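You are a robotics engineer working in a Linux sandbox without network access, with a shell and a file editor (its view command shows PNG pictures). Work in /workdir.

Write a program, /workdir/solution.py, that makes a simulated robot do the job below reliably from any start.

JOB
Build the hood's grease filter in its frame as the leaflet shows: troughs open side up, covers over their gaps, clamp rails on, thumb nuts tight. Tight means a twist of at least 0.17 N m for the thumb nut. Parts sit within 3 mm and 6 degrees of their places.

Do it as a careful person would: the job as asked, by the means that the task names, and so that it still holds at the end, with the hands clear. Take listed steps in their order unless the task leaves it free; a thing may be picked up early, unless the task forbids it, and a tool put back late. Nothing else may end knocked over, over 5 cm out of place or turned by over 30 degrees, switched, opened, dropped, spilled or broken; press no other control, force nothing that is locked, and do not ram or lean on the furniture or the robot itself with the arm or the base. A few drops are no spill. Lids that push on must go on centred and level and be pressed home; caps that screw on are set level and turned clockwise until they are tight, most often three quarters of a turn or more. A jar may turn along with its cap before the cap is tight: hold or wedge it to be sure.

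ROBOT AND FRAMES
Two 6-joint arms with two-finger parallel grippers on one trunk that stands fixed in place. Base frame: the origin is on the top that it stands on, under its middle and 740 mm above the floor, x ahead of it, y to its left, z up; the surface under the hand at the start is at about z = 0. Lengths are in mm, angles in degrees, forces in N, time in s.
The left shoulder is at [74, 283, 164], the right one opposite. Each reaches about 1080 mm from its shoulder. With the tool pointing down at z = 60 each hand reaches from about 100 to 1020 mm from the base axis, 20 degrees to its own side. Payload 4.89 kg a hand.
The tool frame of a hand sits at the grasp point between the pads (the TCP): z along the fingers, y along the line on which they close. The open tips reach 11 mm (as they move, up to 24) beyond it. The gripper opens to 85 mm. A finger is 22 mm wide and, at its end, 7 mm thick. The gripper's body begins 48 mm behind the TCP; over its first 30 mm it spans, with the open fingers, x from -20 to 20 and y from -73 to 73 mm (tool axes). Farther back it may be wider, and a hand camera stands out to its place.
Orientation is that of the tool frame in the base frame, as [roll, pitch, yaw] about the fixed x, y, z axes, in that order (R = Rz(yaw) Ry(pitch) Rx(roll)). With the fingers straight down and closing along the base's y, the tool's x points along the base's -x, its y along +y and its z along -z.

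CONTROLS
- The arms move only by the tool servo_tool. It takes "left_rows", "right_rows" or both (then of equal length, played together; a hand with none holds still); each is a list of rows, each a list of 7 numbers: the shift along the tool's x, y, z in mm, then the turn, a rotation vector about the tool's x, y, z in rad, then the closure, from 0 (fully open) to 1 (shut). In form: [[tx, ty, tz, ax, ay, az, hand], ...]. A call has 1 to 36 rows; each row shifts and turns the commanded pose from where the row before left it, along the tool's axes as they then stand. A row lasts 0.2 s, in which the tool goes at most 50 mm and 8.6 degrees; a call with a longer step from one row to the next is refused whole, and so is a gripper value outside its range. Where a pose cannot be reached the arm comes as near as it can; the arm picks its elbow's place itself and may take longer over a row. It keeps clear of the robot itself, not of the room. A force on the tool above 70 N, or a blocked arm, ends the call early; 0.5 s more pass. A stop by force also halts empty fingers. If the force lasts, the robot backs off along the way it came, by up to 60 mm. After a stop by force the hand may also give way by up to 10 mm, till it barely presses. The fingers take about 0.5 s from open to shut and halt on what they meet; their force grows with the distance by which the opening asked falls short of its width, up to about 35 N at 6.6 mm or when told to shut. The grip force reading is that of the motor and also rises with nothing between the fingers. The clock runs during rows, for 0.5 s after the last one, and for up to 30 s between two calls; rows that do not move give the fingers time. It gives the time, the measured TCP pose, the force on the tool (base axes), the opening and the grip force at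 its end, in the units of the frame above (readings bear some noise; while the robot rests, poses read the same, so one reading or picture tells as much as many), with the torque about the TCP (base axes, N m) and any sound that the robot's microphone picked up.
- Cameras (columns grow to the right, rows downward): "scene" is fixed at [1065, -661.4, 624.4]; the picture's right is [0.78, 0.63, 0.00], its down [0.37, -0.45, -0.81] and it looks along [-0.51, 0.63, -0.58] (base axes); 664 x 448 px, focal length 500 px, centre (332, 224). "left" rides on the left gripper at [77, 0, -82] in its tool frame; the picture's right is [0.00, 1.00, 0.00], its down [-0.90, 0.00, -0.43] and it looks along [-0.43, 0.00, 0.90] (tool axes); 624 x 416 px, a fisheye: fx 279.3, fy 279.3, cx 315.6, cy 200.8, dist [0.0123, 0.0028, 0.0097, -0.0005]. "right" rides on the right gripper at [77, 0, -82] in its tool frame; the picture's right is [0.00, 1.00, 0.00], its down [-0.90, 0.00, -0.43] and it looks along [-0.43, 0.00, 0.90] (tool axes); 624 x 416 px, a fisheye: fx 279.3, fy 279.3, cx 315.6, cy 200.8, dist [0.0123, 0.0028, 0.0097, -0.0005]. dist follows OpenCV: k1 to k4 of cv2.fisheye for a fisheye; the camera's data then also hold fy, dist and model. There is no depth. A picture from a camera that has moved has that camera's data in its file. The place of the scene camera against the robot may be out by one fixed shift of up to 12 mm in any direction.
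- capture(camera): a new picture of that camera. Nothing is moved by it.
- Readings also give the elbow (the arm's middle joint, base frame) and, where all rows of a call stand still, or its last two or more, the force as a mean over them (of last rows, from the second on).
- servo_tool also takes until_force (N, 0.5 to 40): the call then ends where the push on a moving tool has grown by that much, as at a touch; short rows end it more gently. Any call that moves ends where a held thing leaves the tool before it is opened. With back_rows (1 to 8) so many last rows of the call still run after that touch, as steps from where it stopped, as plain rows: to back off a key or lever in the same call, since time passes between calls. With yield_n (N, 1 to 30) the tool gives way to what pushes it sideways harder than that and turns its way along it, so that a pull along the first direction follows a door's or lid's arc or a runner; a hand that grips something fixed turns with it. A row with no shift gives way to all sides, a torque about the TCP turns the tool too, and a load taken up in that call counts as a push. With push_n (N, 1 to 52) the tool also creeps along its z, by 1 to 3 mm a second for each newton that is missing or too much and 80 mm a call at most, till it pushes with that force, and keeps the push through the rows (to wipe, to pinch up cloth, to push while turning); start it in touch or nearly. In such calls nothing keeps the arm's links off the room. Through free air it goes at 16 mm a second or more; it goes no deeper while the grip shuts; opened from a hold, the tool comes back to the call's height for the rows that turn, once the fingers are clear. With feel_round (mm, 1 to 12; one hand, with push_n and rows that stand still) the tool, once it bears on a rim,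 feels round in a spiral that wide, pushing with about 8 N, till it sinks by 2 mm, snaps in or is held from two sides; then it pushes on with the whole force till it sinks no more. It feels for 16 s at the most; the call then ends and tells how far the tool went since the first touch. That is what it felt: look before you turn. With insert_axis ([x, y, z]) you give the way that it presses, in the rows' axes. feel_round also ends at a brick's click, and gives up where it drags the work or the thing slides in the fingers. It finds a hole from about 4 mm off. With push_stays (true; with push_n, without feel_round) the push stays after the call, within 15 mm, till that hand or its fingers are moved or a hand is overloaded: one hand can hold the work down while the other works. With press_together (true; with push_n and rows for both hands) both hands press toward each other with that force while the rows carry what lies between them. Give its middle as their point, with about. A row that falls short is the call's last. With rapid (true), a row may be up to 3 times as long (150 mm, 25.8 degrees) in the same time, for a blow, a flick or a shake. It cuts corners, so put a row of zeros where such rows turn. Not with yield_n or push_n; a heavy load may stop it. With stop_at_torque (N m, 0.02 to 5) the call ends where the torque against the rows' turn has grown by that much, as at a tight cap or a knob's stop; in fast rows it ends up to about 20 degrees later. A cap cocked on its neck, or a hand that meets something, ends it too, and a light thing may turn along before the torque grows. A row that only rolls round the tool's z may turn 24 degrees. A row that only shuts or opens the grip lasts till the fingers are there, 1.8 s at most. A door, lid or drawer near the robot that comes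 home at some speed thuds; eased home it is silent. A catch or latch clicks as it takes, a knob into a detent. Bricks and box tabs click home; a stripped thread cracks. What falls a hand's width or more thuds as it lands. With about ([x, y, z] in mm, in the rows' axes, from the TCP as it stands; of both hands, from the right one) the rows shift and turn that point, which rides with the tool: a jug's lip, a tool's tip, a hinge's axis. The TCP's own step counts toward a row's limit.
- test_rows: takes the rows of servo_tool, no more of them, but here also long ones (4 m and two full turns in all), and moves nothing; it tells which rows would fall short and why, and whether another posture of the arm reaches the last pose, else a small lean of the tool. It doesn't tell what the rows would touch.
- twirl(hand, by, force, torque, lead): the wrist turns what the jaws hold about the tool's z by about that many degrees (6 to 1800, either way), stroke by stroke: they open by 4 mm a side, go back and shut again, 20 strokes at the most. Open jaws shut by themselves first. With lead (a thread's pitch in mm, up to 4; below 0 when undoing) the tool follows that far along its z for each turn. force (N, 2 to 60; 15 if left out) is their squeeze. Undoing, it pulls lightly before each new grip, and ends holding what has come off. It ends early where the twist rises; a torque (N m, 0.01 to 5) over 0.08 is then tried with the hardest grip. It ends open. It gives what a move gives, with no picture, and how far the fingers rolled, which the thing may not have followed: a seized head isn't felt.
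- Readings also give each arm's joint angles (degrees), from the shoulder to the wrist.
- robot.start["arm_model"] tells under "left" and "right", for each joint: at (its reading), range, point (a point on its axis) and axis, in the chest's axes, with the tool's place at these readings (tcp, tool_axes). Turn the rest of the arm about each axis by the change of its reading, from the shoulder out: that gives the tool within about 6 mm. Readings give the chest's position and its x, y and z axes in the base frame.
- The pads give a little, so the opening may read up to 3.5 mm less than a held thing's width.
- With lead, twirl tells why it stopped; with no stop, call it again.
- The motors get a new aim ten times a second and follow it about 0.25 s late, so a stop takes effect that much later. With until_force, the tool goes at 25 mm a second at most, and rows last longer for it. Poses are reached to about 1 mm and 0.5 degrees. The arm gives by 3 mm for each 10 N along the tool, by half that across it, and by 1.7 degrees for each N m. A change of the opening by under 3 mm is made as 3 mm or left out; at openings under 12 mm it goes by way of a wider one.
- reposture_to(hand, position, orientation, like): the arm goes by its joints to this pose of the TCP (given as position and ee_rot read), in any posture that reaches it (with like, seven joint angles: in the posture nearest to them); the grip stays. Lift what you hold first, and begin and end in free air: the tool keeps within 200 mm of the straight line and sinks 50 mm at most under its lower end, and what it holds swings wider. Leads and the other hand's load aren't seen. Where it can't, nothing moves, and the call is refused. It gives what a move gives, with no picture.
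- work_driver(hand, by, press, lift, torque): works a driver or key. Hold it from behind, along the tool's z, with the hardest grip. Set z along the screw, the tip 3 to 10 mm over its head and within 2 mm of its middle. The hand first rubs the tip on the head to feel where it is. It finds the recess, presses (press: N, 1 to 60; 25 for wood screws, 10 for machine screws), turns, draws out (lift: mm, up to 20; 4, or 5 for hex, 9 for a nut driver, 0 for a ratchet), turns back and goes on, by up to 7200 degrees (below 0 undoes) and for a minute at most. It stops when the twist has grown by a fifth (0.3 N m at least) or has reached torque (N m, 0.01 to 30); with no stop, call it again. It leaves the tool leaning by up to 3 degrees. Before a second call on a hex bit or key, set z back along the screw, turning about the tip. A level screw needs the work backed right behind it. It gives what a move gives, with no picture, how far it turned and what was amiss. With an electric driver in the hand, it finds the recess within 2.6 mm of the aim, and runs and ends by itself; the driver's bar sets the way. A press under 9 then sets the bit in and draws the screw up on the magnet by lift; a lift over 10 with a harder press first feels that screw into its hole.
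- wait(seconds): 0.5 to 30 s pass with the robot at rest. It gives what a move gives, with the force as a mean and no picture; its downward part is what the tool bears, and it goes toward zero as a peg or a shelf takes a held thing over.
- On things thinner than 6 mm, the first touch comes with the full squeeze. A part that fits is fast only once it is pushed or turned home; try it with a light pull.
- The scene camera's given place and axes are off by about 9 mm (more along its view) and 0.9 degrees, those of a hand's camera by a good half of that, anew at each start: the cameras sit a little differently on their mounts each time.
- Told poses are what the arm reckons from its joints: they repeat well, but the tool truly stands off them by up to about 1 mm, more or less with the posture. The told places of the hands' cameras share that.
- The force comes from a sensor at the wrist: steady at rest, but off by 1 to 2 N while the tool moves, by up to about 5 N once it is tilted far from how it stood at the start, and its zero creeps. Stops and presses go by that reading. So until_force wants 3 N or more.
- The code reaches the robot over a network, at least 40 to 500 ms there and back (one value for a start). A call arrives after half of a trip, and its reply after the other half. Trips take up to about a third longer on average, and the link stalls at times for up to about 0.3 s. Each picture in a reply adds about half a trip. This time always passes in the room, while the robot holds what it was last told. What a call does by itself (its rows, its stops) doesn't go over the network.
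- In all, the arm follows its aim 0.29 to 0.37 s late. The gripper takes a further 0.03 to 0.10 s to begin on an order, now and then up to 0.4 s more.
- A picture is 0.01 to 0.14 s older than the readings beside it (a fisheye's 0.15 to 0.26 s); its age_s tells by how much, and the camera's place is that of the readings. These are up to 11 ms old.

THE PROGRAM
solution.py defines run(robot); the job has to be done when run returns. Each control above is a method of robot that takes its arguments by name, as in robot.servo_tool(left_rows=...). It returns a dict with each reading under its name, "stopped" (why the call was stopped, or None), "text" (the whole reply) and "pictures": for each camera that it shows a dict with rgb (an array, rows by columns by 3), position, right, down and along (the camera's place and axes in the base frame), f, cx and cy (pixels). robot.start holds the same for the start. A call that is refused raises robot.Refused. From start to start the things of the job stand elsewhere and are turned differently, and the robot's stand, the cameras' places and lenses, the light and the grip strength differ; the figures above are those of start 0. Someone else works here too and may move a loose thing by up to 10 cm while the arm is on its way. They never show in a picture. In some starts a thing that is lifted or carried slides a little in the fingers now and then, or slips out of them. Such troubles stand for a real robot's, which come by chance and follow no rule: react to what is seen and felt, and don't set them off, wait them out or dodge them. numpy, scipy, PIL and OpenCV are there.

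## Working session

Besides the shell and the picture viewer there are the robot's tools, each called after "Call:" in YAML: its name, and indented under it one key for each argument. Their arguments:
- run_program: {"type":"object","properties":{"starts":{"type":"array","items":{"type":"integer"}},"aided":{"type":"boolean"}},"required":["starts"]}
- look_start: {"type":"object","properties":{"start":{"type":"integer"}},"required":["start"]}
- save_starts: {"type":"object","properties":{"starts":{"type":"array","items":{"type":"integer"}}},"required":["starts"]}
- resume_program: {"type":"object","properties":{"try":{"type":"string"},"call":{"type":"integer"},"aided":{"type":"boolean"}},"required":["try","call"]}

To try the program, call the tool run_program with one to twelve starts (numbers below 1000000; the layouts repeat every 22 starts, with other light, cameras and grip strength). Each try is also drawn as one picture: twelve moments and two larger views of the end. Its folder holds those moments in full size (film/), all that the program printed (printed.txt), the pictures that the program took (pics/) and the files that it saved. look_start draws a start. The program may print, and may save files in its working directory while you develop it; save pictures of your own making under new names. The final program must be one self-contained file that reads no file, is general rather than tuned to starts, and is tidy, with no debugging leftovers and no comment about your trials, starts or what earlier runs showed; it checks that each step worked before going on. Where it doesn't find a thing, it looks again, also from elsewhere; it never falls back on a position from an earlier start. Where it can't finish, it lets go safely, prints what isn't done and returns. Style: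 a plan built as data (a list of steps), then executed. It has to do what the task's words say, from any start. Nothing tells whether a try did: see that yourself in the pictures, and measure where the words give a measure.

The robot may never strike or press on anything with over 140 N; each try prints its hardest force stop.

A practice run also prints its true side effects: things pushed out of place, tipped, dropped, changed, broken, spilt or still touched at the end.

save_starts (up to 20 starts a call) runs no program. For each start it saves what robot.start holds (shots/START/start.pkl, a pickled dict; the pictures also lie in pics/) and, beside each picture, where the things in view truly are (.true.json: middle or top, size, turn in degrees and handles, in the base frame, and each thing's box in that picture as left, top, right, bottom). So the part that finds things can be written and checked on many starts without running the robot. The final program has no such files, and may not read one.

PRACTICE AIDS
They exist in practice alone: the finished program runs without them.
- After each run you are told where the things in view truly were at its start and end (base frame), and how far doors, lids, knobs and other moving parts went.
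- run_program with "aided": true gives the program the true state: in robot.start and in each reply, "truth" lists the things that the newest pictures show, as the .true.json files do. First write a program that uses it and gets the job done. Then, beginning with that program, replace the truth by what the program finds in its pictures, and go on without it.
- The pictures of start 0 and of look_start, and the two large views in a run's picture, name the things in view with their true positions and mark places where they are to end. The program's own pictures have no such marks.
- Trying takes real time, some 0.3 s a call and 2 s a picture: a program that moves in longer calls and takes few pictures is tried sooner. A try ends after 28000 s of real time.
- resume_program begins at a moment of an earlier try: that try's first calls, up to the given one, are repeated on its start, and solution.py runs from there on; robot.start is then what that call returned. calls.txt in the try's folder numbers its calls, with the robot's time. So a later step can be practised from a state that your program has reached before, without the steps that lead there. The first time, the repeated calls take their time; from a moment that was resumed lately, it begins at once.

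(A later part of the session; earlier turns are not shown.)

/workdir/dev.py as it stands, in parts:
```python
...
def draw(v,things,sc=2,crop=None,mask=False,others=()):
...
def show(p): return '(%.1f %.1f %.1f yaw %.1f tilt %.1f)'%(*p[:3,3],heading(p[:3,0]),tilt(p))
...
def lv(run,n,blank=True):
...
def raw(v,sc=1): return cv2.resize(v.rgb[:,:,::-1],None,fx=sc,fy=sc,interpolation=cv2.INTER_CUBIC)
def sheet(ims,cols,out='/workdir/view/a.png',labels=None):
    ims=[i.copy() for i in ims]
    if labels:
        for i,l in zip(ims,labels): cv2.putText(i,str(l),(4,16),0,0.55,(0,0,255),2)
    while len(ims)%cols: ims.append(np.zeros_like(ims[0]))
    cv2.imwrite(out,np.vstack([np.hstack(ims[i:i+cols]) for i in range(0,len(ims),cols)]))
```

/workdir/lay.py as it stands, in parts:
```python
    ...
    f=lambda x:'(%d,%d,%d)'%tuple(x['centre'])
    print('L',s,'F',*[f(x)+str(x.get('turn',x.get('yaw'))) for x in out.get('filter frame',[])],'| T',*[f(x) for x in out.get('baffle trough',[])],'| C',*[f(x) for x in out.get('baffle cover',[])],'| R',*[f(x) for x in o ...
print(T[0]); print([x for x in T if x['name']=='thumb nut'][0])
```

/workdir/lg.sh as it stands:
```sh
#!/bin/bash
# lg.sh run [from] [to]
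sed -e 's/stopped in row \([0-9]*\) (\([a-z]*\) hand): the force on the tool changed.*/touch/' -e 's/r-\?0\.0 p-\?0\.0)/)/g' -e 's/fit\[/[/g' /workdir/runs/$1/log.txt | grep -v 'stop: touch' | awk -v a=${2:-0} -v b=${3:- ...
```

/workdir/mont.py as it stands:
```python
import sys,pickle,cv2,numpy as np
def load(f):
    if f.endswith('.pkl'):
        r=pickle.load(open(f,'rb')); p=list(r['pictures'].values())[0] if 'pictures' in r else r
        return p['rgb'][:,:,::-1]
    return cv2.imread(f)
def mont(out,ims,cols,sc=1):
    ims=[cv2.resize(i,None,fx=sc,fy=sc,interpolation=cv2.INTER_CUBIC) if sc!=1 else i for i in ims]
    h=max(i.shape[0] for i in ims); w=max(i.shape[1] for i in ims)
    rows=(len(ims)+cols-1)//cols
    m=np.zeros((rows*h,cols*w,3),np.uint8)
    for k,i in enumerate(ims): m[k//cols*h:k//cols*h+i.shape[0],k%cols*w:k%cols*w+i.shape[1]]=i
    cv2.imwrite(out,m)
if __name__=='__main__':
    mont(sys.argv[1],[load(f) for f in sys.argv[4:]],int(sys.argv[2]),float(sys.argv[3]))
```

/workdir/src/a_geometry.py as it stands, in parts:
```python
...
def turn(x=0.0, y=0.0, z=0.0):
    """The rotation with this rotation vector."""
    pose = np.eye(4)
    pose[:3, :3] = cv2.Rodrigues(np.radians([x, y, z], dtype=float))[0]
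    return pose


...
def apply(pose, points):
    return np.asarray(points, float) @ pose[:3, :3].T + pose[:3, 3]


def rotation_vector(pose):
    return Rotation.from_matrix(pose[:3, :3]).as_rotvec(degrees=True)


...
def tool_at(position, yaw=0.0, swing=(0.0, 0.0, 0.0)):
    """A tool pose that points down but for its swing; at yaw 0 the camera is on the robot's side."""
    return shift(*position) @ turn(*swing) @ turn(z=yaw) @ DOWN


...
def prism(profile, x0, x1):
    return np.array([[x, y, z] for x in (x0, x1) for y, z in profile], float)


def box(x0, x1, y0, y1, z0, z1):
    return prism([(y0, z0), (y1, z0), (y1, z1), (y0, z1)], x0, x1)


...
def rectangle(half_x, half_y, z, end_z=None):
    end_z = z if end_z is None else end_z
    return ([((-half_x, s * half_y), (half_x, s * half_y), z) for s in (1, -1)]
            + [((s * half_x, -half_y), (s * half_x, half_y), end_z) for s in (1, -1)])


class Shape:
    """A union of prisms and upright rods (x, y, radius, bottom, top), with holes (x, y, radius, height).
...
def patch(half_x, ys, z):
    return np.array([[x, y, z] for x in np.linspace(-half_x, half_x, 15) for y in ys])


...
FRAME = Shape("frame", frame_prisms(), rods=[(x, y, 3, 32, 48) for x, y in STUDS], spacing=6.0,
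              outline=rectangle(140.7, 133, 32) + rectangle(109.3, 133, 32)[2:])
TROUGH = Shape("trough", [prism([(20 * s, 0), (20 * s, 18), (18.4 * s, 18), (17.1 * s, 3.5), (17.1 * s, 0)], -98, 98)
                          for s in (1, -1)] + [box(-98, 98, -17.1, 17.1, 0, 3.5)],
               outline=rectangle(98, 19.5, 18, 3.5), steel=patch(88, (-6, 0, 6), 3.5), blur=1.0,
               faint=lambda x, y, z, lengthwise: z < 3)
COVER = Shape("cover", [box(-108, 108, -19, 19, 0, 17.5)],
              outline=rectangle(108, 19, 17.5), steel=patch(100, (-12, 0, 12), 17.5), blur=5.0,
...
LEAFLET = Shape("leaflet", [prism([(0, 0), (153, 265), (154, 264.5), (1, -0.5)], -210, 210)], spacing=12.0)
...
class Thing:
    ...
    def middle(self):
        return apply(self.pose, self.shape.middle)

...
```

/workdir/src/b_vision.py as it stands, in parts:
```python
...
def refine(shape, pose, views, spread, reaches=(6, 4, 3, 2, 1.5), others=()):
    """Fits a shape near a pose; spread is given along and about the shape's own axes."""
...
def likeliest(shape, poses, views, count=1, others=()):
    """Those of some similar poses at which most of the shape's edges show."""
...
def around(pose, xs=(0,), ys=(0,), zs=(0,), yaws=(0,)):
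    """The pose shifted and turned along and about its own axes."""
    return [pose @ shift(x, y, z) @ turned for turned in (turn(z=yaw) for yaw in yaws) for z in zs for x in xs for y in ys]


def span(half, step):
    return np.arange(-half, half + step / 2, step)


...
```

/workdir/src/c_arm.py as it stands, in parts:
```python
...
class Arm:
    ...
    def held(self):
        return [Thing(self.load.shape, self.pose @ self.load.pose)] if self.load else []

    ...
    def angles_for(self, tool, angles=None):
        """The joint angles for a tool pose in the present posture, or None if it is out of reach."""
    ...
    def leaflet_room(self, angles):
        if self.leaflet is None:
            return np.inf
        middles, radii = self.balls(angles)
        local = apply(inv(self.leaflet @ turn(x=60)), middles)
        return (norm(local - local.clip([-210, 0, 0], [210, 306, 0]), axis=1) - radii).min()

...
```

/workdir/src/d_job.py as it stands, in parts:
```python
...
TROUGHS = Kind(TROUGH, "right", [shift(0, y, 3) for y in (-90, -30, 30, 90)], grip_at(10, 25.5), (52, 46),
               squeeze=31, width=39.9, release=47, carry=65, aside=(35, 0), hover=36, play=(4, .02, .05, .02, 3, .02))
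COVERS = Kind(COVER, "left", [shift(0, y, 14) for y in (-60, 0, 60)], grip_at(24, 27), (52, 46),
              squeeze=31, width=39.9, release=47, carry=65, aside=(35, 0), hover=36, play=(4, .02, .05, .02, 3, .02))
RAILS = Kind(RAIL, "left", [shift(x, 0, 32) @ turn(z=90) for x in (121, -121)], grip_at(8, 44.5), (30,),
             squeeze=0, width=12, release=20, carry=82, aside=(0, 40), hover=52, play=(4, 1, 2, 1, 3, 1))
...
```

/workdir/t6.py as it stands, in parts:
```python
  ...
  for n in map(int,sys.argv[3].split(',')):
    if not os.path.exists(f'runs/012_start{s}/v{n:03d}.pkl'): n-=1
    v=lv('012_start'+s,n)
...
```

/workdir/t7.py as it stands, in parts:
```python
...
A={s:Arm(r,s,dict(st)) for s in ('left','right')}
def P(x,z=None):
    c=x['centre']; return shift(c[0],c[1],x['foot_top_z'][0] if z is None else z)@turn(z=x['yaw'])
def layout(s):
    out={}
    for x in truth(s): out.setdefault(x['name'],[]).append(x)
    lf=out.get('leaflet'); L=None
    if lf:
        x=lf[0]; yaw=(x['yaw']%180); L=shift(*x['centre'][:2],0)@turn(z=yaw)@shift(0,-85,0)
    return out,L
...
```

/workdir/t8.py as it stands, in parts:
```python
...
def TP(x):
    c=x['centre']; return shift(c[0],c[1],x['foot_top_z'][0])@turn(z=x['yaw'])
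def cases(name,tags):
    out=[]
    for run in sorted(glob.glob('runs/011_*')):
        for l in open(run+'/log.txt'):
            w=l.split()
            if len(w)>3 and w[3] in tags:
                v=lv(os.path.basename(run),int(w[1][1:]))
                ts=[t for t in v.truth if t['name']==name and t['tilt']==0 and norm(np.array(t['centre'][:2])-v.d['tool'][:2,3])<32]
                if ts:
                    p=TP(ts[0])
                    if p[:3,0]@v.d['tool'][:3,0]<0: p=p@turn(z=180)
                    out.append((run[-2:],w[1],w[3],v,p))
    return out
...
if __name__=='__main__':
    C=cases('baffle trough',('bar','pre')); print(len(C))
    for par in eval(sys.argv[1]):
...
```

```bash
cd /workdir && cat > t9.py <<'EOF'
from t8 import *
def mk2(fz,fy,yi,yo,faint,L=98,blur=1.0,top=18):
    return Shape("trough", [prism([(yo * s, 0), (yo * s, top), (yi * s, top), (fy * s, fz), (fy * s, 0)], -L, L) for s in (1, -1)] + [box(-L, L, -fy, fy, 0, fz)],
               outline=rectangle(98, 19.5, 18, fz), steel=patch(88, (-6, 0, 6), fz), blur=blur, faint=faint)
base=lambda x,y,z,l: z<0.4
V={'both':mk2(.8,17,18.9,20.3,base),
 'both,noblur':mk2(.8,17,18.9,20.3,base,blur=.01),
 'nowallends':mk2(.8,17,18.9,20.3,lambda x,y,z,l:(z<0.4)|(~l&(z>1)&(z<17.9))),
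 'noinner':mk2(.8,17,18.9,20.3,lambda x,y,z,l:(z<0.4)|(l&(z>17)&(abs(y)<19.5))),
 'noouter':mk2(.8,17,18.9,20.3,lambda x,y,z,l:(z<0.4)|((z>1)&(abs(y)>19.5))),
 'noouter,noends':mk2(.8,17,18.9,20.3,lambda x,y,z,l:(z<0.4)|((z>1)&(abs(y)>19.5))|(~l&(z>1)&(z<17.9))),
 'L97.7':mk2(.8,17,18.9,20.3,base,L=97.7),
 'L98.3':mk2(.8,17,18.9,20.3,base,L=98.3),
 'L98.6':mk2(.8,17,18.9,20.3,base,L=98.6),
}
C=cases('baffle trough',('bar','pre'))
for name,S in V.items():
    res={}
    for run,p,tag,v,T in C:
        f=refine(S,T,[v],[5,5,4,3,3,3],others=[Thing(FRAME,v.frame.pose)])
        d=inv(T)@f.pose; e=np.r_[d[:3,3],rotation_vector(d),f.change[6],f.lengthwise,f.crosswise,apply(d,[[98,0,0],[-98,0,0]])[:,2]]
        res.setdefault((tag,T[2,3]),[]).append(e)
    print(name)
    for k,e in res.items():
        if len(e)>3: print('  ',k[0],k[1],len(e),np.mean(e,0),np.std(e,0)[[0,1,2,3,4,5,9,10]])
for run in sorted(glob.glob('runs/011_*')):
    for l in open(run+'/log.txt'):
        w=l.split()
        if len(w)>3 and w[3]=='bar':
            v=lv(os.path.basename(run),int(w[1][1:]))
            for t in v.truth:
                if t['name'] in('baffle trough','baffle cover') and norm(np.array(t['centre'][:2])-v.d['tool'][:2,3])<40 and (t['tilt'] or t['foot_top_z'][0] not in (0,3,8,14)): print(run,w[1],t)
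EOF
python3 t9.py
```

```text
both
   bar 8.0 16 [ 0.11  0.02  0.23 -0.14  0.51  0.11 -0.04  0.99  0.73 -0.64  1.1 ] [0.8  0.74 0.19 0.72 0.15 0.11 0.32 0.33]
   pre 8.0 16 [-0.13 -0.06  0.34 -0.16  0.33  0.09  0.02  0.96  0.65 -0.22  0.91] [0.76 0.82 0.39 0.78 0.15 0.11 0.32 0.57]
   bar 3.0 33 [ 1.    0.16  0.68  0.32  0.89 -0.11 -0.13  0.94  0.74 -0.84  2.2 ] [0.99 0.98 0.7  0.82 0.33 0.25 0.96 0.84]
   pre 3.0 20 [ 0.74 -0.14  0.91  0.37  0.33 -0.17  0.06  0.89  0.69  0.34  1.48] [0.72 1.07 1.05 1.15 0.73 0.23 2.24 0.57]
both,noblur
   bar 8.0 16 [ 0.1   0.02  0.19 -0.13  0.52  0.11 -0.    0.99  0.73 -0.7   1.08] [0.8  0.74 0.36 0.71 0.24 0.11 0.68 0.35]
   pre 8.0 16 [-0.14 -0.06  0.36 -0.14  0.32  0.08 -0.    0.95  0.65 -0.2   0.91] [0.76 0.81 0.45 0.77 0.2  0.11 0.5  0.62]
   bar 3.0 33 [ 0.95  0.16  0.5   0.33  0.95 -0.11 -0.    0.94  0.74 -1.13  2.12] [1.01 0.98 0.76 0.81 0.4  0.26 1.17 0.85]
   pre 3.0 20 [ 0.7  -0.14  0.96  0.38  0.28 -0.18  0.    0.89  0.7   0.47  1.44] [0.78 1.07 1.18 1.16 0.78 0.23 2.43 0.63]
nowallends
   bar 8.0 16 [ 0.18  0.02  0.29 -0.14  0.55  0.11 -0.09  0.99  0.99 -0.64  1.23] [0.77 0.74 0.19 0.72 0.16 0.11 0.29 0.37]
   pre 8.0 16 [-0.09 -0.06  0.36 -0.15  0.36  0.09  0.02  0.95  1.   -0.25  0.97] [0.74 0.82 0.39 0.78 0.15 0.11 0.32 0.58]
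   bar 3.0 33 [ 0.46  0.15  0.45  0.35  0.72 -0.12 -0.08  0.93  0.93 -0.78  1.68] [1.04 0.97 0.88 0.8  0.32 0.26 1.31 0.66]
   pre 3.0 20 [ 1.19 -0.14  1.08  0.36  0.41 -0.19 -0.03  0.88  0.9   0.38  1.78] [0.85 1.09 1.   1.16 0.72 0.23 2.11 0.77]
noinner
   bar 8.0 16 [ 0.14  0.01  0.23 -0.21  0.57  0.11  0.14  0.99  0.73 -0.74  1.2 ] [0.79 0.74 0.22 0.71 0.19 0.11 0.4  0.36]
   pre 8.0 16 [-0.07 -0.08  0.16 -0.17  0.56  0.1   0.17  0.98  0.64 -0.81  1.12] [0.77 0.82 0.46 0.8  0.19 0.13 0.3  0.74]
   bar 3.0 33 [ 1.    0.16  1.09  0.23  0.71 -0.12  0.08  0.95  0.75 -0.12  2.29] [0.92 0.98 1.67 0.88 0.83 0.29 2.99 0.79]
   pre 3.0 20 [ 0.8  -0.15  0.69  0.47  0.53 -0.19  0.19  0.91  0.71 -0.22  1.6 ] [0.77 1.06 1.12 1.24 0.78 0.23 2.39 0.61]
noouter
   bar 8.0 16 [ 0.11  0.    0.05 -0.02  0.61  0.13 -0.12  0.97  0.71 -0.99  1.08] [0.82 0.76 0.23 0.58 0.15 0.11 0.39 0.31]
   pre 8.0 16 [-0.14 -0.09  0.43 -0.09  0.4   0.11  0.15  0.95  0.65 -0.24  1.11] [0.78 0.85 0.54 0.72 0.23 0.14 0.33 0.89]
   bar 3.0 33 [ 1.09  0.25  1.72  0.47  0.39 -0.13  0.04  0.91  0.75  1.06  2.38] [0.97 0.88 2.98 1.49 1.36 0.26 5.24 1.03]
   pre 3.0 20 [ 0.93 -0.11  1.27 -0.01  0.26 -0.19  0.17  0.9   0.7   0.83  1.71] [1.   1.11 0.99 1.93 0.68 0.2  2.13 0.44]
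noouter,noends
   bar 8.0 16 [ 0.23  0.    0.12 -0.03  0.67  0.13 -0.12  0.96  1.   -1.04  1.27] [0.78 0.75 0.3  0.5  0.17 0.11 0.46 0.36]
   pre 8.0 16 [-0.05 -0.09  0.43 -0.08  0.52  0.11  0.16  0.95  0.99 -0.45  1.31] [0.75 0.85 0.59 0.7  0.27 0.14 0.34 1.  ]
   bar 3.0 33 [ 0.31  0.29  1.48  0.51  0.17 -0.12  0.12  0.92  0.97  1.18  1.78] [1.47 0.89 3.13 1.65 1.37 0.27 5.36 1.33]
   pre 3.0 20 [ 1.23 -0.1   1.45  0.19  0.28 -0.19  0.13  0.9   0.93  0.98  1.92] [0.84 1.13 1.13 2.12 0.78 0.21 2.4  0.62]
L97.7
   bar 8.0 16 [ 0.38  0.02  0.51 -0.15  0.66  0.11 -0.13  0.99  0.73 -0.62  1.64] [0.8  0.74 0.19 0.73 0.15 0.11 0.3  0.34]
   pre 8.0 16 [ 0.16 -0.06  0.45 -0.15  0.38  0.09 -0.03  0.96  0.65 -0.2   1.11] [0.76 0.83 0.35 0.78 0.12 0.11 0.3  0.5 ]
   bar 3.0 33 [ 1.16  0.16  0.91  0.29  1.01 -0.11 -0.18  0.93  0.76 -0.81  2.63] [1.01 0.98 0.79 0.75 0.38 0.25 1.15 0.87]
   pre 3.0 20 [ 0.67 -0.13  1.04  0.38  0.39 -0.17 -0.01  0.9   0.69  0.38  1.7 ] [0.95 1.08 1.07 1.18 0.68 0.23 2.19 0.39]
L98.3
   bar 8.0 16 [-0.17  0.02 -0.05 -0.14  0.36  0.11  0.06  0.99  0.72 -0.67  0.57] [0.79 0.74 0.2  0.71 0.16 0.11 0.34 0.34]
   pre 8.0 16 [-0.43 -0.07  0.23 -0.16  0.27  0.09  0.09  0.95  0.65 -0.24  0.69] [0.77 0.81 0.43 0.77 0.18 0.11 0.33 0.66]
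   bar 3.0 33 [ 0.89  0.17  0.53  0.29  0.75 -0.11 -0.06  0.94  0.74 -0.75  1.82] [0.93 0.97 0.84 0.75 0.29 0.25 1.08 0.86]
   pre 3.0 20 [ 0.97 -0.14  0.92  0.33  0.31 -0.18  0.06  0.89  0.71  0.39  1.45] [0.87 1.06 1.18 1.11 0.73 0.23 2.22 0.99]
L98.6
   bar 8.0 16 [-0.44  0.01 -0.33 -0.14  0.22  0.11  0.15  0.99  0.72 -0.7   0.04] [0.79 0.73 0.2  0.7  0.17 0.11 0.35 0.35]
   pre 8.0 16 [-0.72 -0.07  0.13 -0.17  0.23  0.09  0.14  0.95  0.65 -0.26  0.52] [0.77 0.8  0.5  0.76 0.22 0.11 0.35 0.8 ]
   bar 3.0 33 [ 0.72  0.17  0.32  0.29  0.59 -0.11  0.    0.94  0.75 -0.69  1.33] [0.84 0.97 0.8  0.74 0.25 0.25 1.05 0.74]
   pre 3.0 20 [ 1.   -0.16  0.84  0.34  0.27 -0.18  0.1   0.89  0.71  0.38  1.3 ] [0.96 1.08 1.17 1.11 0.73 0.23 2.21 1.  ]
runs/011_start94 p12 {'name': 'baffle trough', 'centre': [437.0, -72.0, 16.0], 'size': [196.0, 40.0, 18.0], 'yaw': 180.0, 'tilt': 2, 'foot_top_z': [3.0, 29.0]}
runs/011_start94 p19 {'name': 'baffle trough', 'centre': [441.0, -72.0, 25.0], 'size': [196.0, 40.0, 18.0], 'yaw': 180.0, 'tilt': 8, 'foot_top_z': [3.0, 47.0]}
runs/011_start94 p32 {'name': 'baffle trough', 'centre': [439.0, -13.0, 16.0], 'size': [196.0, 40.0, 18.0], 'yaw': 180.0, 'tilt': 2, 'foot_top_z': [3.0, 29.0]}
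runs/011_start97 p29 {'name': 'baffle trough', 'centre': [456.0, 37.0, 26.0], 'size': [196.0, 40.0, 18.0], 'yaw': 89.0, 'tilt': 10, 'foot_top_z': [0.0, 51.0]}
```

```bash
cd /workdir && python3 - <<'EOF'
import re
p='src/a_geometry.py'; s=open(p).read()
a=s.index('TROUGH = Shape('); b=s.index('COVER = Shape(')
s=s[:a]+'''TROUGH = Shape("trough", [prism([(20.3 * s, 0), (20.3 * s, 18), (18.9 * s, 18), (17 * s, 0.8), (17 * s, 0)], -98.3, 98.3)
                          for s in (1, -1)] + [box(-98.3, 98.3, -17, 17, 0, 0.8)],
               outline=rectangle(98, 19.5, 18, 0.8), steel=patch(88, (-6, 0, 6), 0.8), blur=1.0,
               faint=lambda x, y, z, lengthwise: (z < 0.4) | (~lengthwise & (z > 1)))
'''+s[b:]
open(p,'w').write(s)
EOF
cat > t10.py <<'EOF'
from t8 import *
for run in sorted(glob.glob('runs/011_*')):
    name=os.path.basename(run); L=[l.split() for l in open(run+'/log.txt')]
    for i,w in enumerate(L):
        if len(w)>3 and w[3]=='held':
            v=lv(name,int(w[1][1:]))
            if v.held.shape.name!=sys.argv[1]: continue
            first=L[i-1][3]=='grip'
            t=[t for t in v.truth if sys.argv[1] in t['name'] and 'board' not in t['name']]; t=min(t,key=lambda t:norm(np.array(t['centre'])-v.held.middle))
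            start=v.d['tool']@inv(TROUGHS.grip if sys.argv[1]=='trough' else COVERS.grip)
            f=refine(v.held.shape,start,[v],eval(sys.argv[2]))
            d=inv(start)@f.pose; tr=apply(inv(start),t['centre'])-v.held.shape.middle
            print(name[-2:],w[1],'site ' if first else 'hover',np.round(np.r_[apply(d,v.held.shape.middle)[[0,2]]-v.held.shape.middle[[0,2]],rotation_vector(d)[1]],1),'%.2f %.2f'%(f.lengthwise,f.crosswise),'truth',np.round(tr[[0,2]],1),t['tilt'])
EOF
python3 t10.py trough "(4,.02,1.5,.02,3,.02)" | grep -v hover; python3 t10.py cover "(4,.02,.05,.02,3,.02)"
```

```text
88 p10 site  [ 2.7 -1.1  0.3] 0.65 1.00 truth [-0.7 -1.1] 0
88 p15 site  [-0.6  0.4  0.4] 0.80 0.65 truth [-0.7  1.3] 3
88 p19 site  [ 1.   2.6 -1. ] 0.77 1.00 truth [0.2 4.3] 1
88 p23 site  [-1.4  2.4 -1.6] 0.59 0.76 truth [-0.9  4.4] 1
88 p30 site  [-0.3  0.8 -1.1] 0.58 0.76 truth [0.2 1.8] 3
88 p34 site  [1.6 2.4 0. ] 0.65 1.00 truth [-0.   4.7] 1
88 p39 site  [0.2 0.4 0.2] 0.69 0.65 truth [-0.6  1.1] 3
88 p43 site  [ 0.8  2.9 -1.3] 0.71 1.00 truth [-1.9  3.6] 1
91 p14 site  [ 0.4 -0.6 -0.6] 0.46 1.00 truth [ 0.2 -0.7] 0
91 p19 site  [ 0.1 -0.5  1.3] 0.26 0.35 truth [-0.  -0.5] 1
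91 p24 site  [2.1 1.5 1.5] 0.67 1.00 truth [ 1.3 -0.4] 1
91 p28 site  [ 1.2 -0.2 -0.9] 0.39 1.00 truth [-5.1 -2.4] 2
91 p32 site  [1.1 1.7 0.6] 0.59 1.00 truth [-1.1  0. ] 0
94 p10 site  [1.6 0.6 0.5] 0.63 1.00 truth [1.4 0.3] 0
94 p14 site  [ 1.   3.1 -1.8] 0.69 1.00 truth [-9.1  3.4] 2
94 p21 site  [1.5 2.6 1. ] 0.34 1.00 truth [1.2 3.9] 4
94 p26 site  [3.3 0.3 2.8] 0.29 1.00 truth [ 1.4 -0.2] 0
94 p30 site  [ 0.3  1.8 -2.2] 0.52 1.00 truth [-0.4  2.9] 3
94 p34 site  [ 1.5  1.  -0.4] 0.51 1.00 truth [0.5 2.5] 3
94 p39 site  [1.5 1.5 1.5] 0.40 1.00 truth [1.3 0.7] 1
94 p44 site  [1.9 1.  0.5] 0.61 1.00 truth [1.3 2.5] 3
97 p10 site  [-0.5 -2.   0.4] 0.49 0.76 truth [-1.5  0.3] 3
97 p15 site  [ 0.1 -1.9  0.1] 0.50 0.94 truth [-1.   0.9] 3
97 p20 site  [-0.1 -0.8  0.1] 0.44 0.88 truth [0.4 0.1] 0
97 p24 site  [ 2.2 -2.9 -0.6] 0.22 1.00 truth [-11.9  -4.9] 4
97 p38 site  [-0.5  0.9  0.4] 0.56 0.88 truth [-0.6  0.2] 4
88 p49 site  [-0.1 -0.  -1.6] 0.60 0.89 truth [-0.7 -0.2] 0
88 p50 hover [ 0.7  0.  -1.7] 0.64 1.00 truth [-0.2 -0.3] 2
88 p51 hover [-0.2  0.   0.6] 0.50 0.84 truth [0.1 1.9] 4
88 p52 hover [0.5 0.  3.6] 0.57 1.00 truth [-0.2  2.7] 4
88 p56 site  [-0.2 -0.  -1.1] 0.54 0.89 truth [-0.3 -0.9] 0
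88 p57 hover [-0.  -0.  -1.6] 0.59 0.95 truth [ 0.5 -0.8] 1
88 p61 site  [-0.  -0.  -0.6] 0.49 0.95 truth [0.  1.2] 0
88 p62 hover [ 0.3 -0.  -1. ] 0.53 1.00 truth [-0.3  0.7] 0
```

```bash
cd /workdir && python3 t10.py trough "(4,.8,1.5,1.5,3,.4)" | grep -v hover; python3 t10.py cover "(4,.8,.05,.02,3,.4)"; python3 -c "
from dev import *
ims=[]
for r,n in (('88',10),('91',19),('94',26),('97',24)):
    v=lv('011_start'+r,n); start=v.d['tool']@inv(TROUGHS.grip)
    f=refine(TROUGH,start,[v],(4,.8,1.5,1.5,3,.4)); print(f.change)
    ims.append(draw(v,[Thing(TROUGH,f.pose)],2,(215,0,415,416)))
sheet(ims,4)
"
```

```text
88 p10 site  [ 2.7 -0.5  0.5] 0.90 1.00 truth [-0.7 -1.1] 0
88 p15 site  [-0.9  1.  -0.3] 0.89 0.65 truth [-0.7  1.3] 3
88 p19 site  [ 1.1  3.1 -0.5] 0.85 1.00 truth [0.2 4.3] 1
88 p23 site  [-1.1  3.  -0.5] 0.82 0.76 truth [-0.9  4.4] 1
88 p30 site  [-0.1  1.2 -0.3] 0.86 0.76 truth [0.2 1.8] 3
88 p34 site  [ 1.4  2.5 -0.6] 0.76 1.00 truth [-0.   4.7] 1
88 p39 site  [-0.2  0.7 -0.8] 0.88 0.59 truth [-0.6  1.1] 3
88 p43 site  [ 1.   2.7 -0.9] 0.81 1.00 truth [-1.9  3.6] 1
91 p14 site  [1.1 1.5 1.8] 0.46 1.00 truth [ 0.2 -0.7] 0
91 p19 site  [-0.3  0.6  0.5] 0.45 0.35 truth [-0.  -0.5] 1
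91 p24 site  [1.5 2.1 0.5] 0.87 1.00 truth [ 1.3 -0.4] 1
91 p28 site  [1.6 0.9 0.6] 0.84 1.00 truth [-5.1 -2.4] 2
91 p32 site  [1.  2.4 0.5] 0.86 1.00 truth [-1.1  0. ] 0
94 p10 site  [1.7 0.4 0.5] 0.79 1.00 truth [1.4 0.3] 0
94 p14 site  [ 1.   3.  -1.9] 0.69 1.00 truth [-9.1  3.4] 2
94 p21 site  [2.5 2.2 3.4] 0.82 1.00 truth [1.2 3.9] 4
94 p26 site  [2.2 0.5 0.4] 0.80 1.00 truth [ 1.4 -0.2] 0
94 p30 site  [ 0.6  2.1 -1.2] 0.77 1.00 truth [-0.4  2.9] 3
94 p34 site  [1.6 1.6 0. ] 0.76 1.00 truth [0.5 2.5] 3
94 p39 site  [1.3 0.6 0.7] 0.78 1.00 truth [1.3 0.7] 1
94 p44 site  [ 1.5  1.6 -0.4] 0.76 1.00 truth [1.3 2.5] 3
97 p10 site  [-0.8  0.9  0.3] 0.87 0.71 truth [-1.5  0.3] 3
97 p15 site  [-0.4  0.8 -0.4] 0.87 0.88 truth [-1.   0.9] 3
97 p20 site  [-0.1  0.3  0.4] 0.87 0.88 truth [0.4 0.1] 0
97 p24 site  [ 2.4 -2.9  0.1] 0.84 1.00 truth [-11.9  -4.9] 4
97 p38 site  [-0.4  0.7  0.4] 0.84 0.82 truth [-0.6  0.2] 4
88 p49 site  [-0.2  0.   0.3] 0.93 0.95 truth [-0.7 -0.2] 0
88 p50 hover [ 0.7 -0.  -1.9] 0.71 1.00 truth [-0.2 -0.3] 2
88 p51 hover [-0.2  0.   0.4] 0.76 0.89 truth [0.1 1.9] 4
88 p52 hover [0.7 0.  4.7] 0.93 1.00 truth [-0.2  2.7] 4
88 p56 site  [-0.2  0.   0.5] 0.85 1.00 truth [-0.3 -0.9] 0
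88 p57 hover [-0.1  0.   0.3] 0.89 1.00 truth [ 0.5 -0.8] 1
88 p61 site  [0.  0.  2.2] 0.69 1.00 truth [0.  1.2] 0
88 p62 hover [0.5 0.  2.1] 0.66 0.95 truth [-0.3  0.7] 0
[ 2.66 -0.38 -0.51  0.49  0.51  0.05 -0.46]
[-0.29 -1.02  0.56  0.03  0.46  0.39  0.27]
[2.22 0.59 0.52 0.07 0.42 0.09 0.12]
[ 2.4   0.29 -2.93  3.59  0.1  -0.03 -1.48]
```

View /workdir/view/a.png

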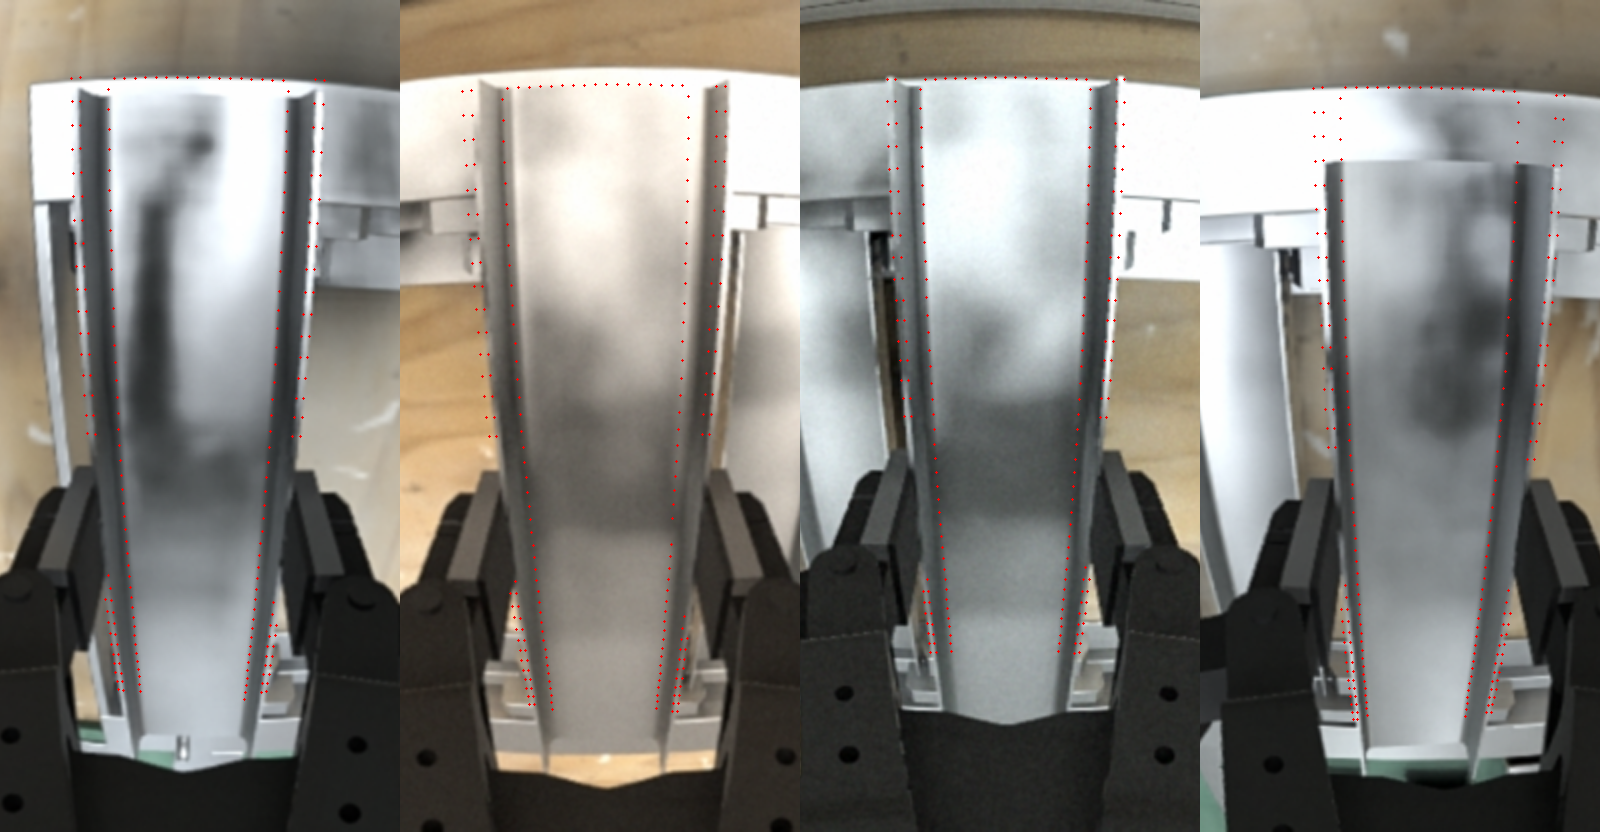

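```bash
cd /workdir && W=170 ./lg.sh 011_start88 329 520 | head -120
```

```text
c329 p73 t460 frame [0.61 0.54 0.57] (0.1 0.2 0.1 y-0.0 )
c329 p73 t460 bar [0.77 0.60 0.71] (518.8 -104.4 33.0 y-175.0 ) (-121.3 -0.6 32.3 y89.7 )
c329 p73 t460 DONE clamp rail 2
c332 p74 t467 scan thumb(625.0 -185.5 4.5 y0.0 )1.00 thumb(685.0 -52.0 4.5 y0.0 )0.94
c336 p76 t472 nut [684.72, -52.39, 10.18] 0.54 [0.90 0.97 0.95] (684.4 -52.2 0.7 y0.4 r-1.5 p0.1)
c338 p77 t476 pre [0.67 0.67 0.67] (-0.2 -0.5 0.0 y-0.0 )
c342 p77 t483 grip 0.60 24.40
c345 p78 t491 held [1.00 0.90 0.92] (1.0 -0.2 0.2 y-0.0 r0.0 p0.7)
c345 p78 t491 frame [0.66 0.63 0.64] (-0.6 -1.2 0.2 y-0.1 )
c347 p79 t493 held [1.00 0.95 0.96] (-0.4 -0.1 0.2 y0.0 r0.0 p-0.6)
c347 p79 t493 frame [0.65 0.62 0.63] (-0.2 -0.0 0.5 y-0.1 )
c347 p79 t493 stud [0.25 0.54 0.53] (0.1 0.2 0.0 y-0.0 )
c352 p79 t500 set -2.26 [0.5, 0.4, -2.1] [-0.02, 0.02, 0.01]
c353 p79 t504 stroke 290.00 False [-0.5, -0.1, 0.6] [-0.01, -0.05, 0.03] 23.20
c360 p79 t517 stroke 590.70 False [-1.6, 2.8, 2.3] [0.04, 0.16, 0.02] 24.40
c365 p79 t527 stroke 890.80 False [-2.0, 2.1, 2.5] [-0.07, 0.0, 0.02] 24.80
c369 p79 t537 stroke 1191.50 False [-1.7, 2.2, 0.1] [-0.06, 0.01, 0.01] 23.20
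c373 p79 t546 stroke 1492.10 False [-2.0, 1.9, 2.0] [-0.04, -0.01, 0.02] 24.80
c378 p79 t557 stroke 1792.00 False [-0.8, 2.7, 0.1] [0.0, -0.06, 0.04] 24.80
c382 p79 t566 stroke 2092.30 False [-1.0, 2.4, 1.3] [0.02, -0.06, 0.02] 23.20
c389 p79 t577 stroke 2161.20 True [-0.6, 0.1, -0.2] [-0.03, -0.03, -0.06] 24.40
c396 p79 t586 curve -146.10 0.08 [-0.4, -1.4, 3.0]
c397 p79 t587 curve -142.40 0.13 [-0.5, -0.9, 3.2]
c398 p79 t588 curve -138.40 0.18 [-0.5, -0.8, 3.0]
c399 p79 t589 curve -134.50 0.25 [-0.3, -1.3, 2.9]
c400 p79 t590 curve -130.70 0.29 [1.4, -3.5, 4.3]
c402 p79 t601 tight 2281.70 120.50 False [0.07, 0.13, 0.15]
c404 p79 t604 TROUBLE the thumb nut has not come tight
c408 p80 t609 scan thumb(626.4 -186.4 4.5 y0.0 )1.00 thumb(392.4 139.1 4.5 y0.0 )0.66
c412 p82 t616 nut [620.21, -180.64, 22.26] 0.09 [0.96 0.94 0.94] (621.5 -180.4 8.1 y90.3 r-1.3 p0.5)
c415 p83 t620 pre [0.79 0.88 0.85] (0.0 -0.5 0.0 y-0.0 )
c420 p83 t627 grip 0.64 24.80
c423 p84 t633 held [1.00 0.93 0.94] (0.2 0.1 0.4 y-0.0 r-0.0 p0.4)
c423 p84 t633 frame [0.91 0.71 0.77] (0.5 0.3 0.2 y-0.0 )
c425 p85 t634 held [1.00 0.93 0.94] (-0.1 -0.2 0.2 y0.0 )
c425 p85 t634 frame [0.90 0.63 0.73] (-0.1 0.1 0.3 y0.0 )
c425 p85 t634 stud [0.50 0.74 0.73] (-0.5 -0.1 -0.0 y-0.0 )
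c430 p85 t641 set 4.64 [0.2, 0.2, 0.1] [-0.01, 0.04, 0.0]
c433 p86 t644 held [1.00 0.93 0.94] (-0.2 0.2 0.4 y0.0 r-0.0 p1.9)
c433 p86 t644 frame [0.91 0.64 0.74] (0.4 -0.0 0.1 y-0.0 )
c433 p86 t644 stud [0.25 0.76 0.72] (-0.3 0.1 0.0 y0.0 )
c438 p86 t651 set -0.61 [0.1, 0.0, 0.9] [0.02, 0.01, 0.01]
c444 p86 t660 stroke 300.20 False [0.8, -0.6, 0.0] [0.0, 0.02, 0.05] 24.80
c449 p86 t670 stroke 599.70 False [0.4, 0.0, -0.3] [0.02, 0.02, 0.02] 23.20
c453 p86 t680 stroke 899.40 False [0.3, 0.3, 0.6] [0.02, 0.01, 0.05] 24.80
c458 p86 t690 stroke 1199.10 False [-3.7, -2.5, 3.7] [-0.02, 0.01, 0.03] 24.80
c462 p86 t701 stroke 1499.60 False [0.5, -0.1, 0.8] [0.05, -0.02, 0.02] 23.20
c466 p86 t710 stroke 1799.60 False [0.3, -0.7, 2.4] [0.03, 0.08, 0.02] 24.80
c472 p86 t722 stroke 2099.60 False [-3.4, -3.3, 2.7] [-0.01, 0.04, 0.04] 24.80
c477 p86 t732 stroke 2184.00 True [1.1, 1.6, -0.5] [-0.01, 0.18, -0.31] 23.20
c481 p86 t737 curve -146.60 0.42 [0.2, -0.5, 0.5]
c483 p86 t748 tight 2304.60 120.60 False [0.04, -0.03, 0.13]
c485 p86 t751 TROUBLE the thumb nut has not come tight
c488 p87 t754 scan thumb(629.0 -108.8 4.5 y0.0 )0.86 thumb(393.5 138.7 4.5 y0.0 )0.65
c492 p89 t761 nut [615.86, -95.06, 44.97] 3.49 [0.92 0.84 0.86] (613.2 -96.1 35.5 y90.5 r-1.7 p1.5)
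c498 p89 t777 stroke 2167.10 True [-0.2, 0.0, 0.2] [0.01, -0.01, 0.16] 23.70
c503 p89 t783 curve -146.30 0.21 [-0.6, -0.6, 0.5]
c504 p89 t784 curve -142.80 0.46 [0.4, -0.6, 0.4]
c506 p89 t795 tight 2287.90 120.80 False [0.06, -0.05, 0.1]
c508 p89 t798 TROUBLE the thumb nut has not come tight
c512 p90 t802 scan thumb(628.7 -109.5 4.5 y0.0 )0.87 thumb(393.2 139.5 4.5 y0.0 )0.66
c514 p91 t805 scan thumb(623.5 -108.7 4.5 y0.0 )0.88
c516 p92 t808 scan thumb(584.5 -481.2 4.5 y0.0 )1.00 thumb(653.5 -442.2 4.5 y0.0 )1.00 thumb(626.5 -77.7 4.5 y0.0 )0.98
c520 p94 t814 nut [612.42, -96.07, 37.52] 0.78 [0.84 0.81 0.82] (612.6 -96.1 35.5 y0.0 r-0.8 p0.8)
```

```bash
cd /workdir && cat > t11.py <<'EOF'
from t7 import *
ims=[]
for s in (6,5,21,12):
    st=pickle.load(open(glob.glob(f'runs/012_start{s}/state_14.pkl')[0],'rb')); L=st['leaflet']
    n=len(glob.glob(f'runs/012_start{s}/v*.pkl'))
    res=[]
    for ns in ((7,8,9),(11,12,13,14),(n,)):
        vs=[lv(f'012_start{s}',k) for k in ns]; pose=L
        for xs, ys, yaws in ((span(60, 4), span(60, 4), span(20, 2)), (span(8, 2), span(4, 1), span(2, 0.5))):
            pose = likeliest(LEAFLET, around(pose, xs, ys, yaws=yaws), vs)[0]
        f=refine(LEAFLET, pose, vs, [5, 5, 1, 1, 1, 2], (4, 3, 2)); res.append(f.pose)
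        print(s,ns,show(f.pose),'%.2f'%f.share)
    ims.append(draw(vs[0],[Thing(LEAFLET,f.pose),Thing(LEAFLET,res[0])],1))
    for side in ('right','left'):
        a=A[side]; a.leaflet=res[0]; t=tool_at((560,40*a.sign,400),-a.sign*170)@turn(y=-40)
        print('   ',side,'room at pose 4: %.0f'%a.leaflet_room(a.angles_for(t)))
    out,_=layout(s); a=A['left']
    print('    rails',[round(max(a.leaflet_room(a.angles_for(P(x)@turn(z=k)@RAILS.grip)) for k in (0,180) if a.angles_for(P(x)@turn(z=k)@RAILS.grip) is not None)) for x in out['clamp rail']],
      'covers',[round(max(a.leaflet_room(a.angles_for(P(x)@turn(z=k)@COVERS.grip)) for k in (0,180) if a.angles_for(P(x)@turn(z=k)@COVERS.grip) is not None)) for x in out['baffle cover']])
sheet(ims,2)
EOF
python3 t11.py
```

```text
6 (7, 8, 9) (271.6 44.7 -0.4 yaw 89.3 tilt 0.9) 0.88
6 (11, 12, 13, 14) (272.0 45.2 0.0 yaw 89.8 tilt 0.5) 0.81
6 (15,) (292.9 4.6 -0.7 yaw 87.7 tilt 0.5) 0.92
    right room at pose 4: 39
    left room at pose 4: -44
    rails [-19, -11] covers [-2, 10, 25]
5 (7, 8, 9) (286.2 75.3 -0.2 yaw 93.7 tilt 0.6) 0.73
5 (11, 12, 13, 14) (286.8 74.2 1.6 yaw 94.5 tilt 0.5) 0.86
5 (16,) (319.4 55.8 -0.3 yaw 87.0 tilt 0.5) 0.94
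    right room at pose 4: 57
    left room at pose 4: -43
    rails [-29, -28] covers [-27, -24, -7]
21 (7, 8, 9) (278.6 46.1 -0.2 yaw 88.1 tilt 1.1) 0.42
21 (11, 12, 13, 14) (292.5 61.5 -0.8 yaw 95.0 tilt 0.7) 0.51
21 (16,) (303.1 -32.2 0.6 yaw 96.7 tilt 1.8) 0.48
    right room at pose 4: 42
    left room at pose 4: -37
    rails [-14, 0] covers [12, 26, 43]
12 (7, 8, 9) (280.6 85.1 -0.3 yaw 91.5 tilt 0.7) 0.59
12 (11, 12, 13, 14) (280.6 85.5 1.2 yaw 92.1 tilt 0.6) 0.79
12 (15,) (301.7 77.4 -0.4 yaw 88.2 tilt 0.5) 0.94
    right room at pose 4: 71
    left room at pose 4: -43
    rails [-45, -34] covers [-23, -11, 1]
```

View /workdir/view/a.png

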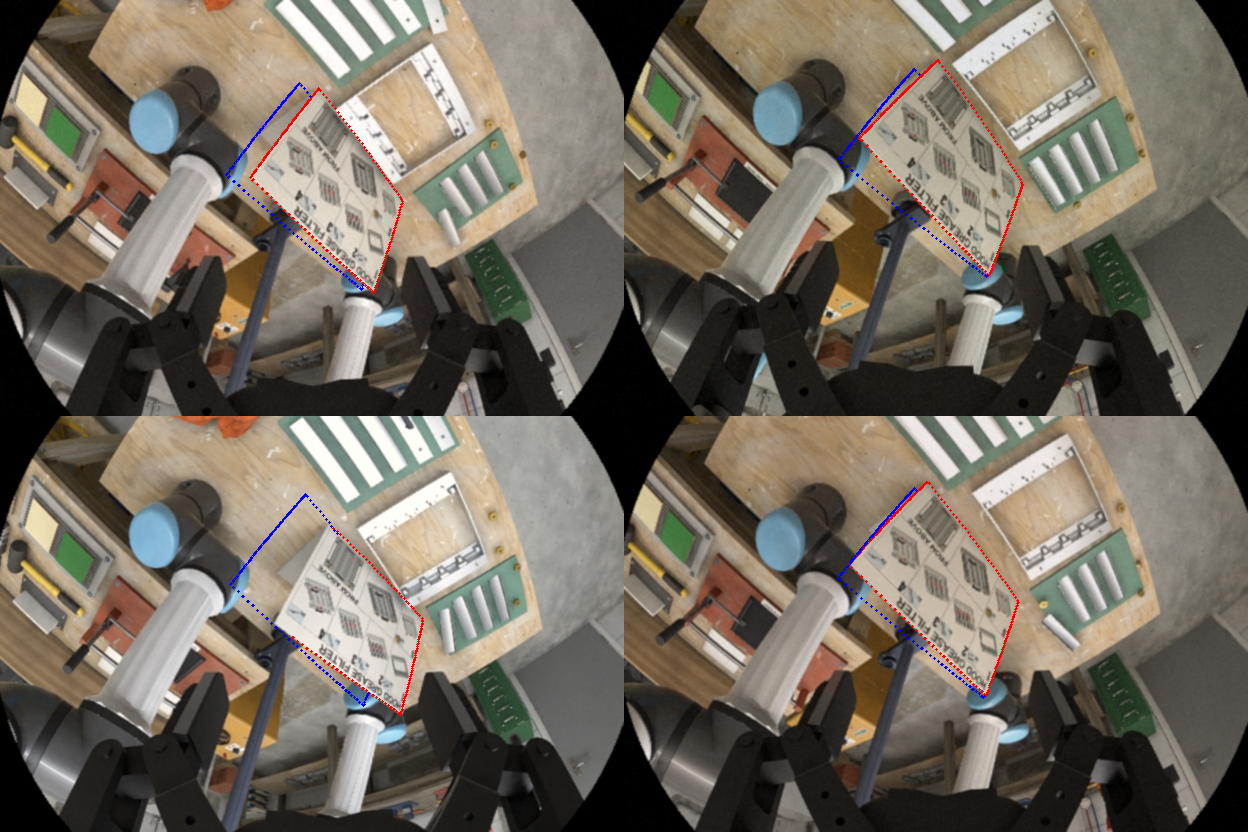

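```bash
cd /workdir && grep -H END runs/01[12]_*/log.txt; ls -l --time-style=full-iso runs/01[12]_*/v001.pkl runs/01[12]_*/log.txt runs/01[12]_*/film.png | cut -c30-; python3 -c "
from dev import *
st=pickle.load(open('runs/012_start21/state_14.pkl','rb'))
ims=[]
for n in (2,3,5,6):
    v=lv('012_start21',n); v.pose=v.told@st['mounts'][v.d['side']]; ims.append(draw(v,[Thing(LEAFLET,st['leaflet'])],1))
for n in (65,66): ims.append(raw(lv('011_start88',n)))
sheet(ims,3)
"
```

```text
runs/011_start88/log.txt:c744 p129 t1148 END real 5241 cpu 39
runs/011_start91/log.txt:c285 p89 t423 END real 1574 cpu 50
runs/011_start94/log.txt:c265 p63 t406 END real 1615 cpu 28
runs/011_start97/log.txt:c283 p76 t404 END real 1621 cpu 38
runs/012_start12/log.txt:c35 p15 t63 END real 240 cpu 5
runs/012_start21/log.txt:c36 p16 t65 END real 246 cpu 6
runs/012_start5/log.txt:c36 p16 t83 END real 283 cpu 6
runs/012_start6/log.txt:c35 p15 t62 END real 231 cpu 5
663 1970-01-01 00:00:00.000000000 +0000 runs/011_start88/film.png
281 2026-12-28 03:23:57.340903483 +0000 runs/011_start88/log.txt
812 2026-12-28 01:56:47.028091964 +0000 runs/011_start88/v001.pkl
064 1970-01-01 00:00:00.000000000 +0000 runs/011_start91/film.png
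441 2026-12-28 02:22:49.702971161 +0000 runs/011_start91/log.txt
501 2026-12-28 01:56:44.508093364 +0000 runs/011_start91/v001.pkl
935 1970-01-01 00:00:00.000000000 +0000 runs/011_start94/film.png
171 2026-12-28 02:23:30.638443059 +0000 runs/011_start94/log.txt
833 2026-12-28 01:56:47.305992117 +0000 runs/011_start94/v001.pkl
052 1970-01-01 00:00:00.000000000 +0000 runs/011_start97/film.png
862 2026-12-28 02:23:36.910443288 +0000 runs/011_start97/log.txt
362 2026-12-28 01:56:45.499744035 +0000 runs/011_start97/v001.pkl
508 1970-01-01 00:00:00.000000000 +0000 runs/012_start12/film.png
593 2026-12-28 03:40:23.726611663 +0000 runs/012_start12/log.txt
207 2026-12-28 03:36:37.359594072 +0000 runs/012_start12/v001.pkl
286 1970-01-01 00:00:00.000000000 +0000 runs/012_start21/film.png
346 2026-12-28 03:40:28.762611848 +0000 runs/012_start21/log.txt
139 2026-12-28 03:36:37.990430145 +0000 runs/012_start21/v001.pkl
815 1970-01-01 00:00:00.000000000 +0000 runs/012_start5/film.png
346 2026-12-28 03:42:26.771528586 +0000 runs/012_start5/log.txt
223 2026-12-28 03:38:05.403073184 +0000 runs/012_start5/v001.pkl
606 1970-01-01 00:00:00.000000000 +0000 runs/012_start6/film.png
592 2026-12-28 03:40:17.011818190 +0000 runs/012_start6/log.txt
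570 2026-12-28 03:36:40.459096387 +0000 runs/012_start6/v001.pkl
```

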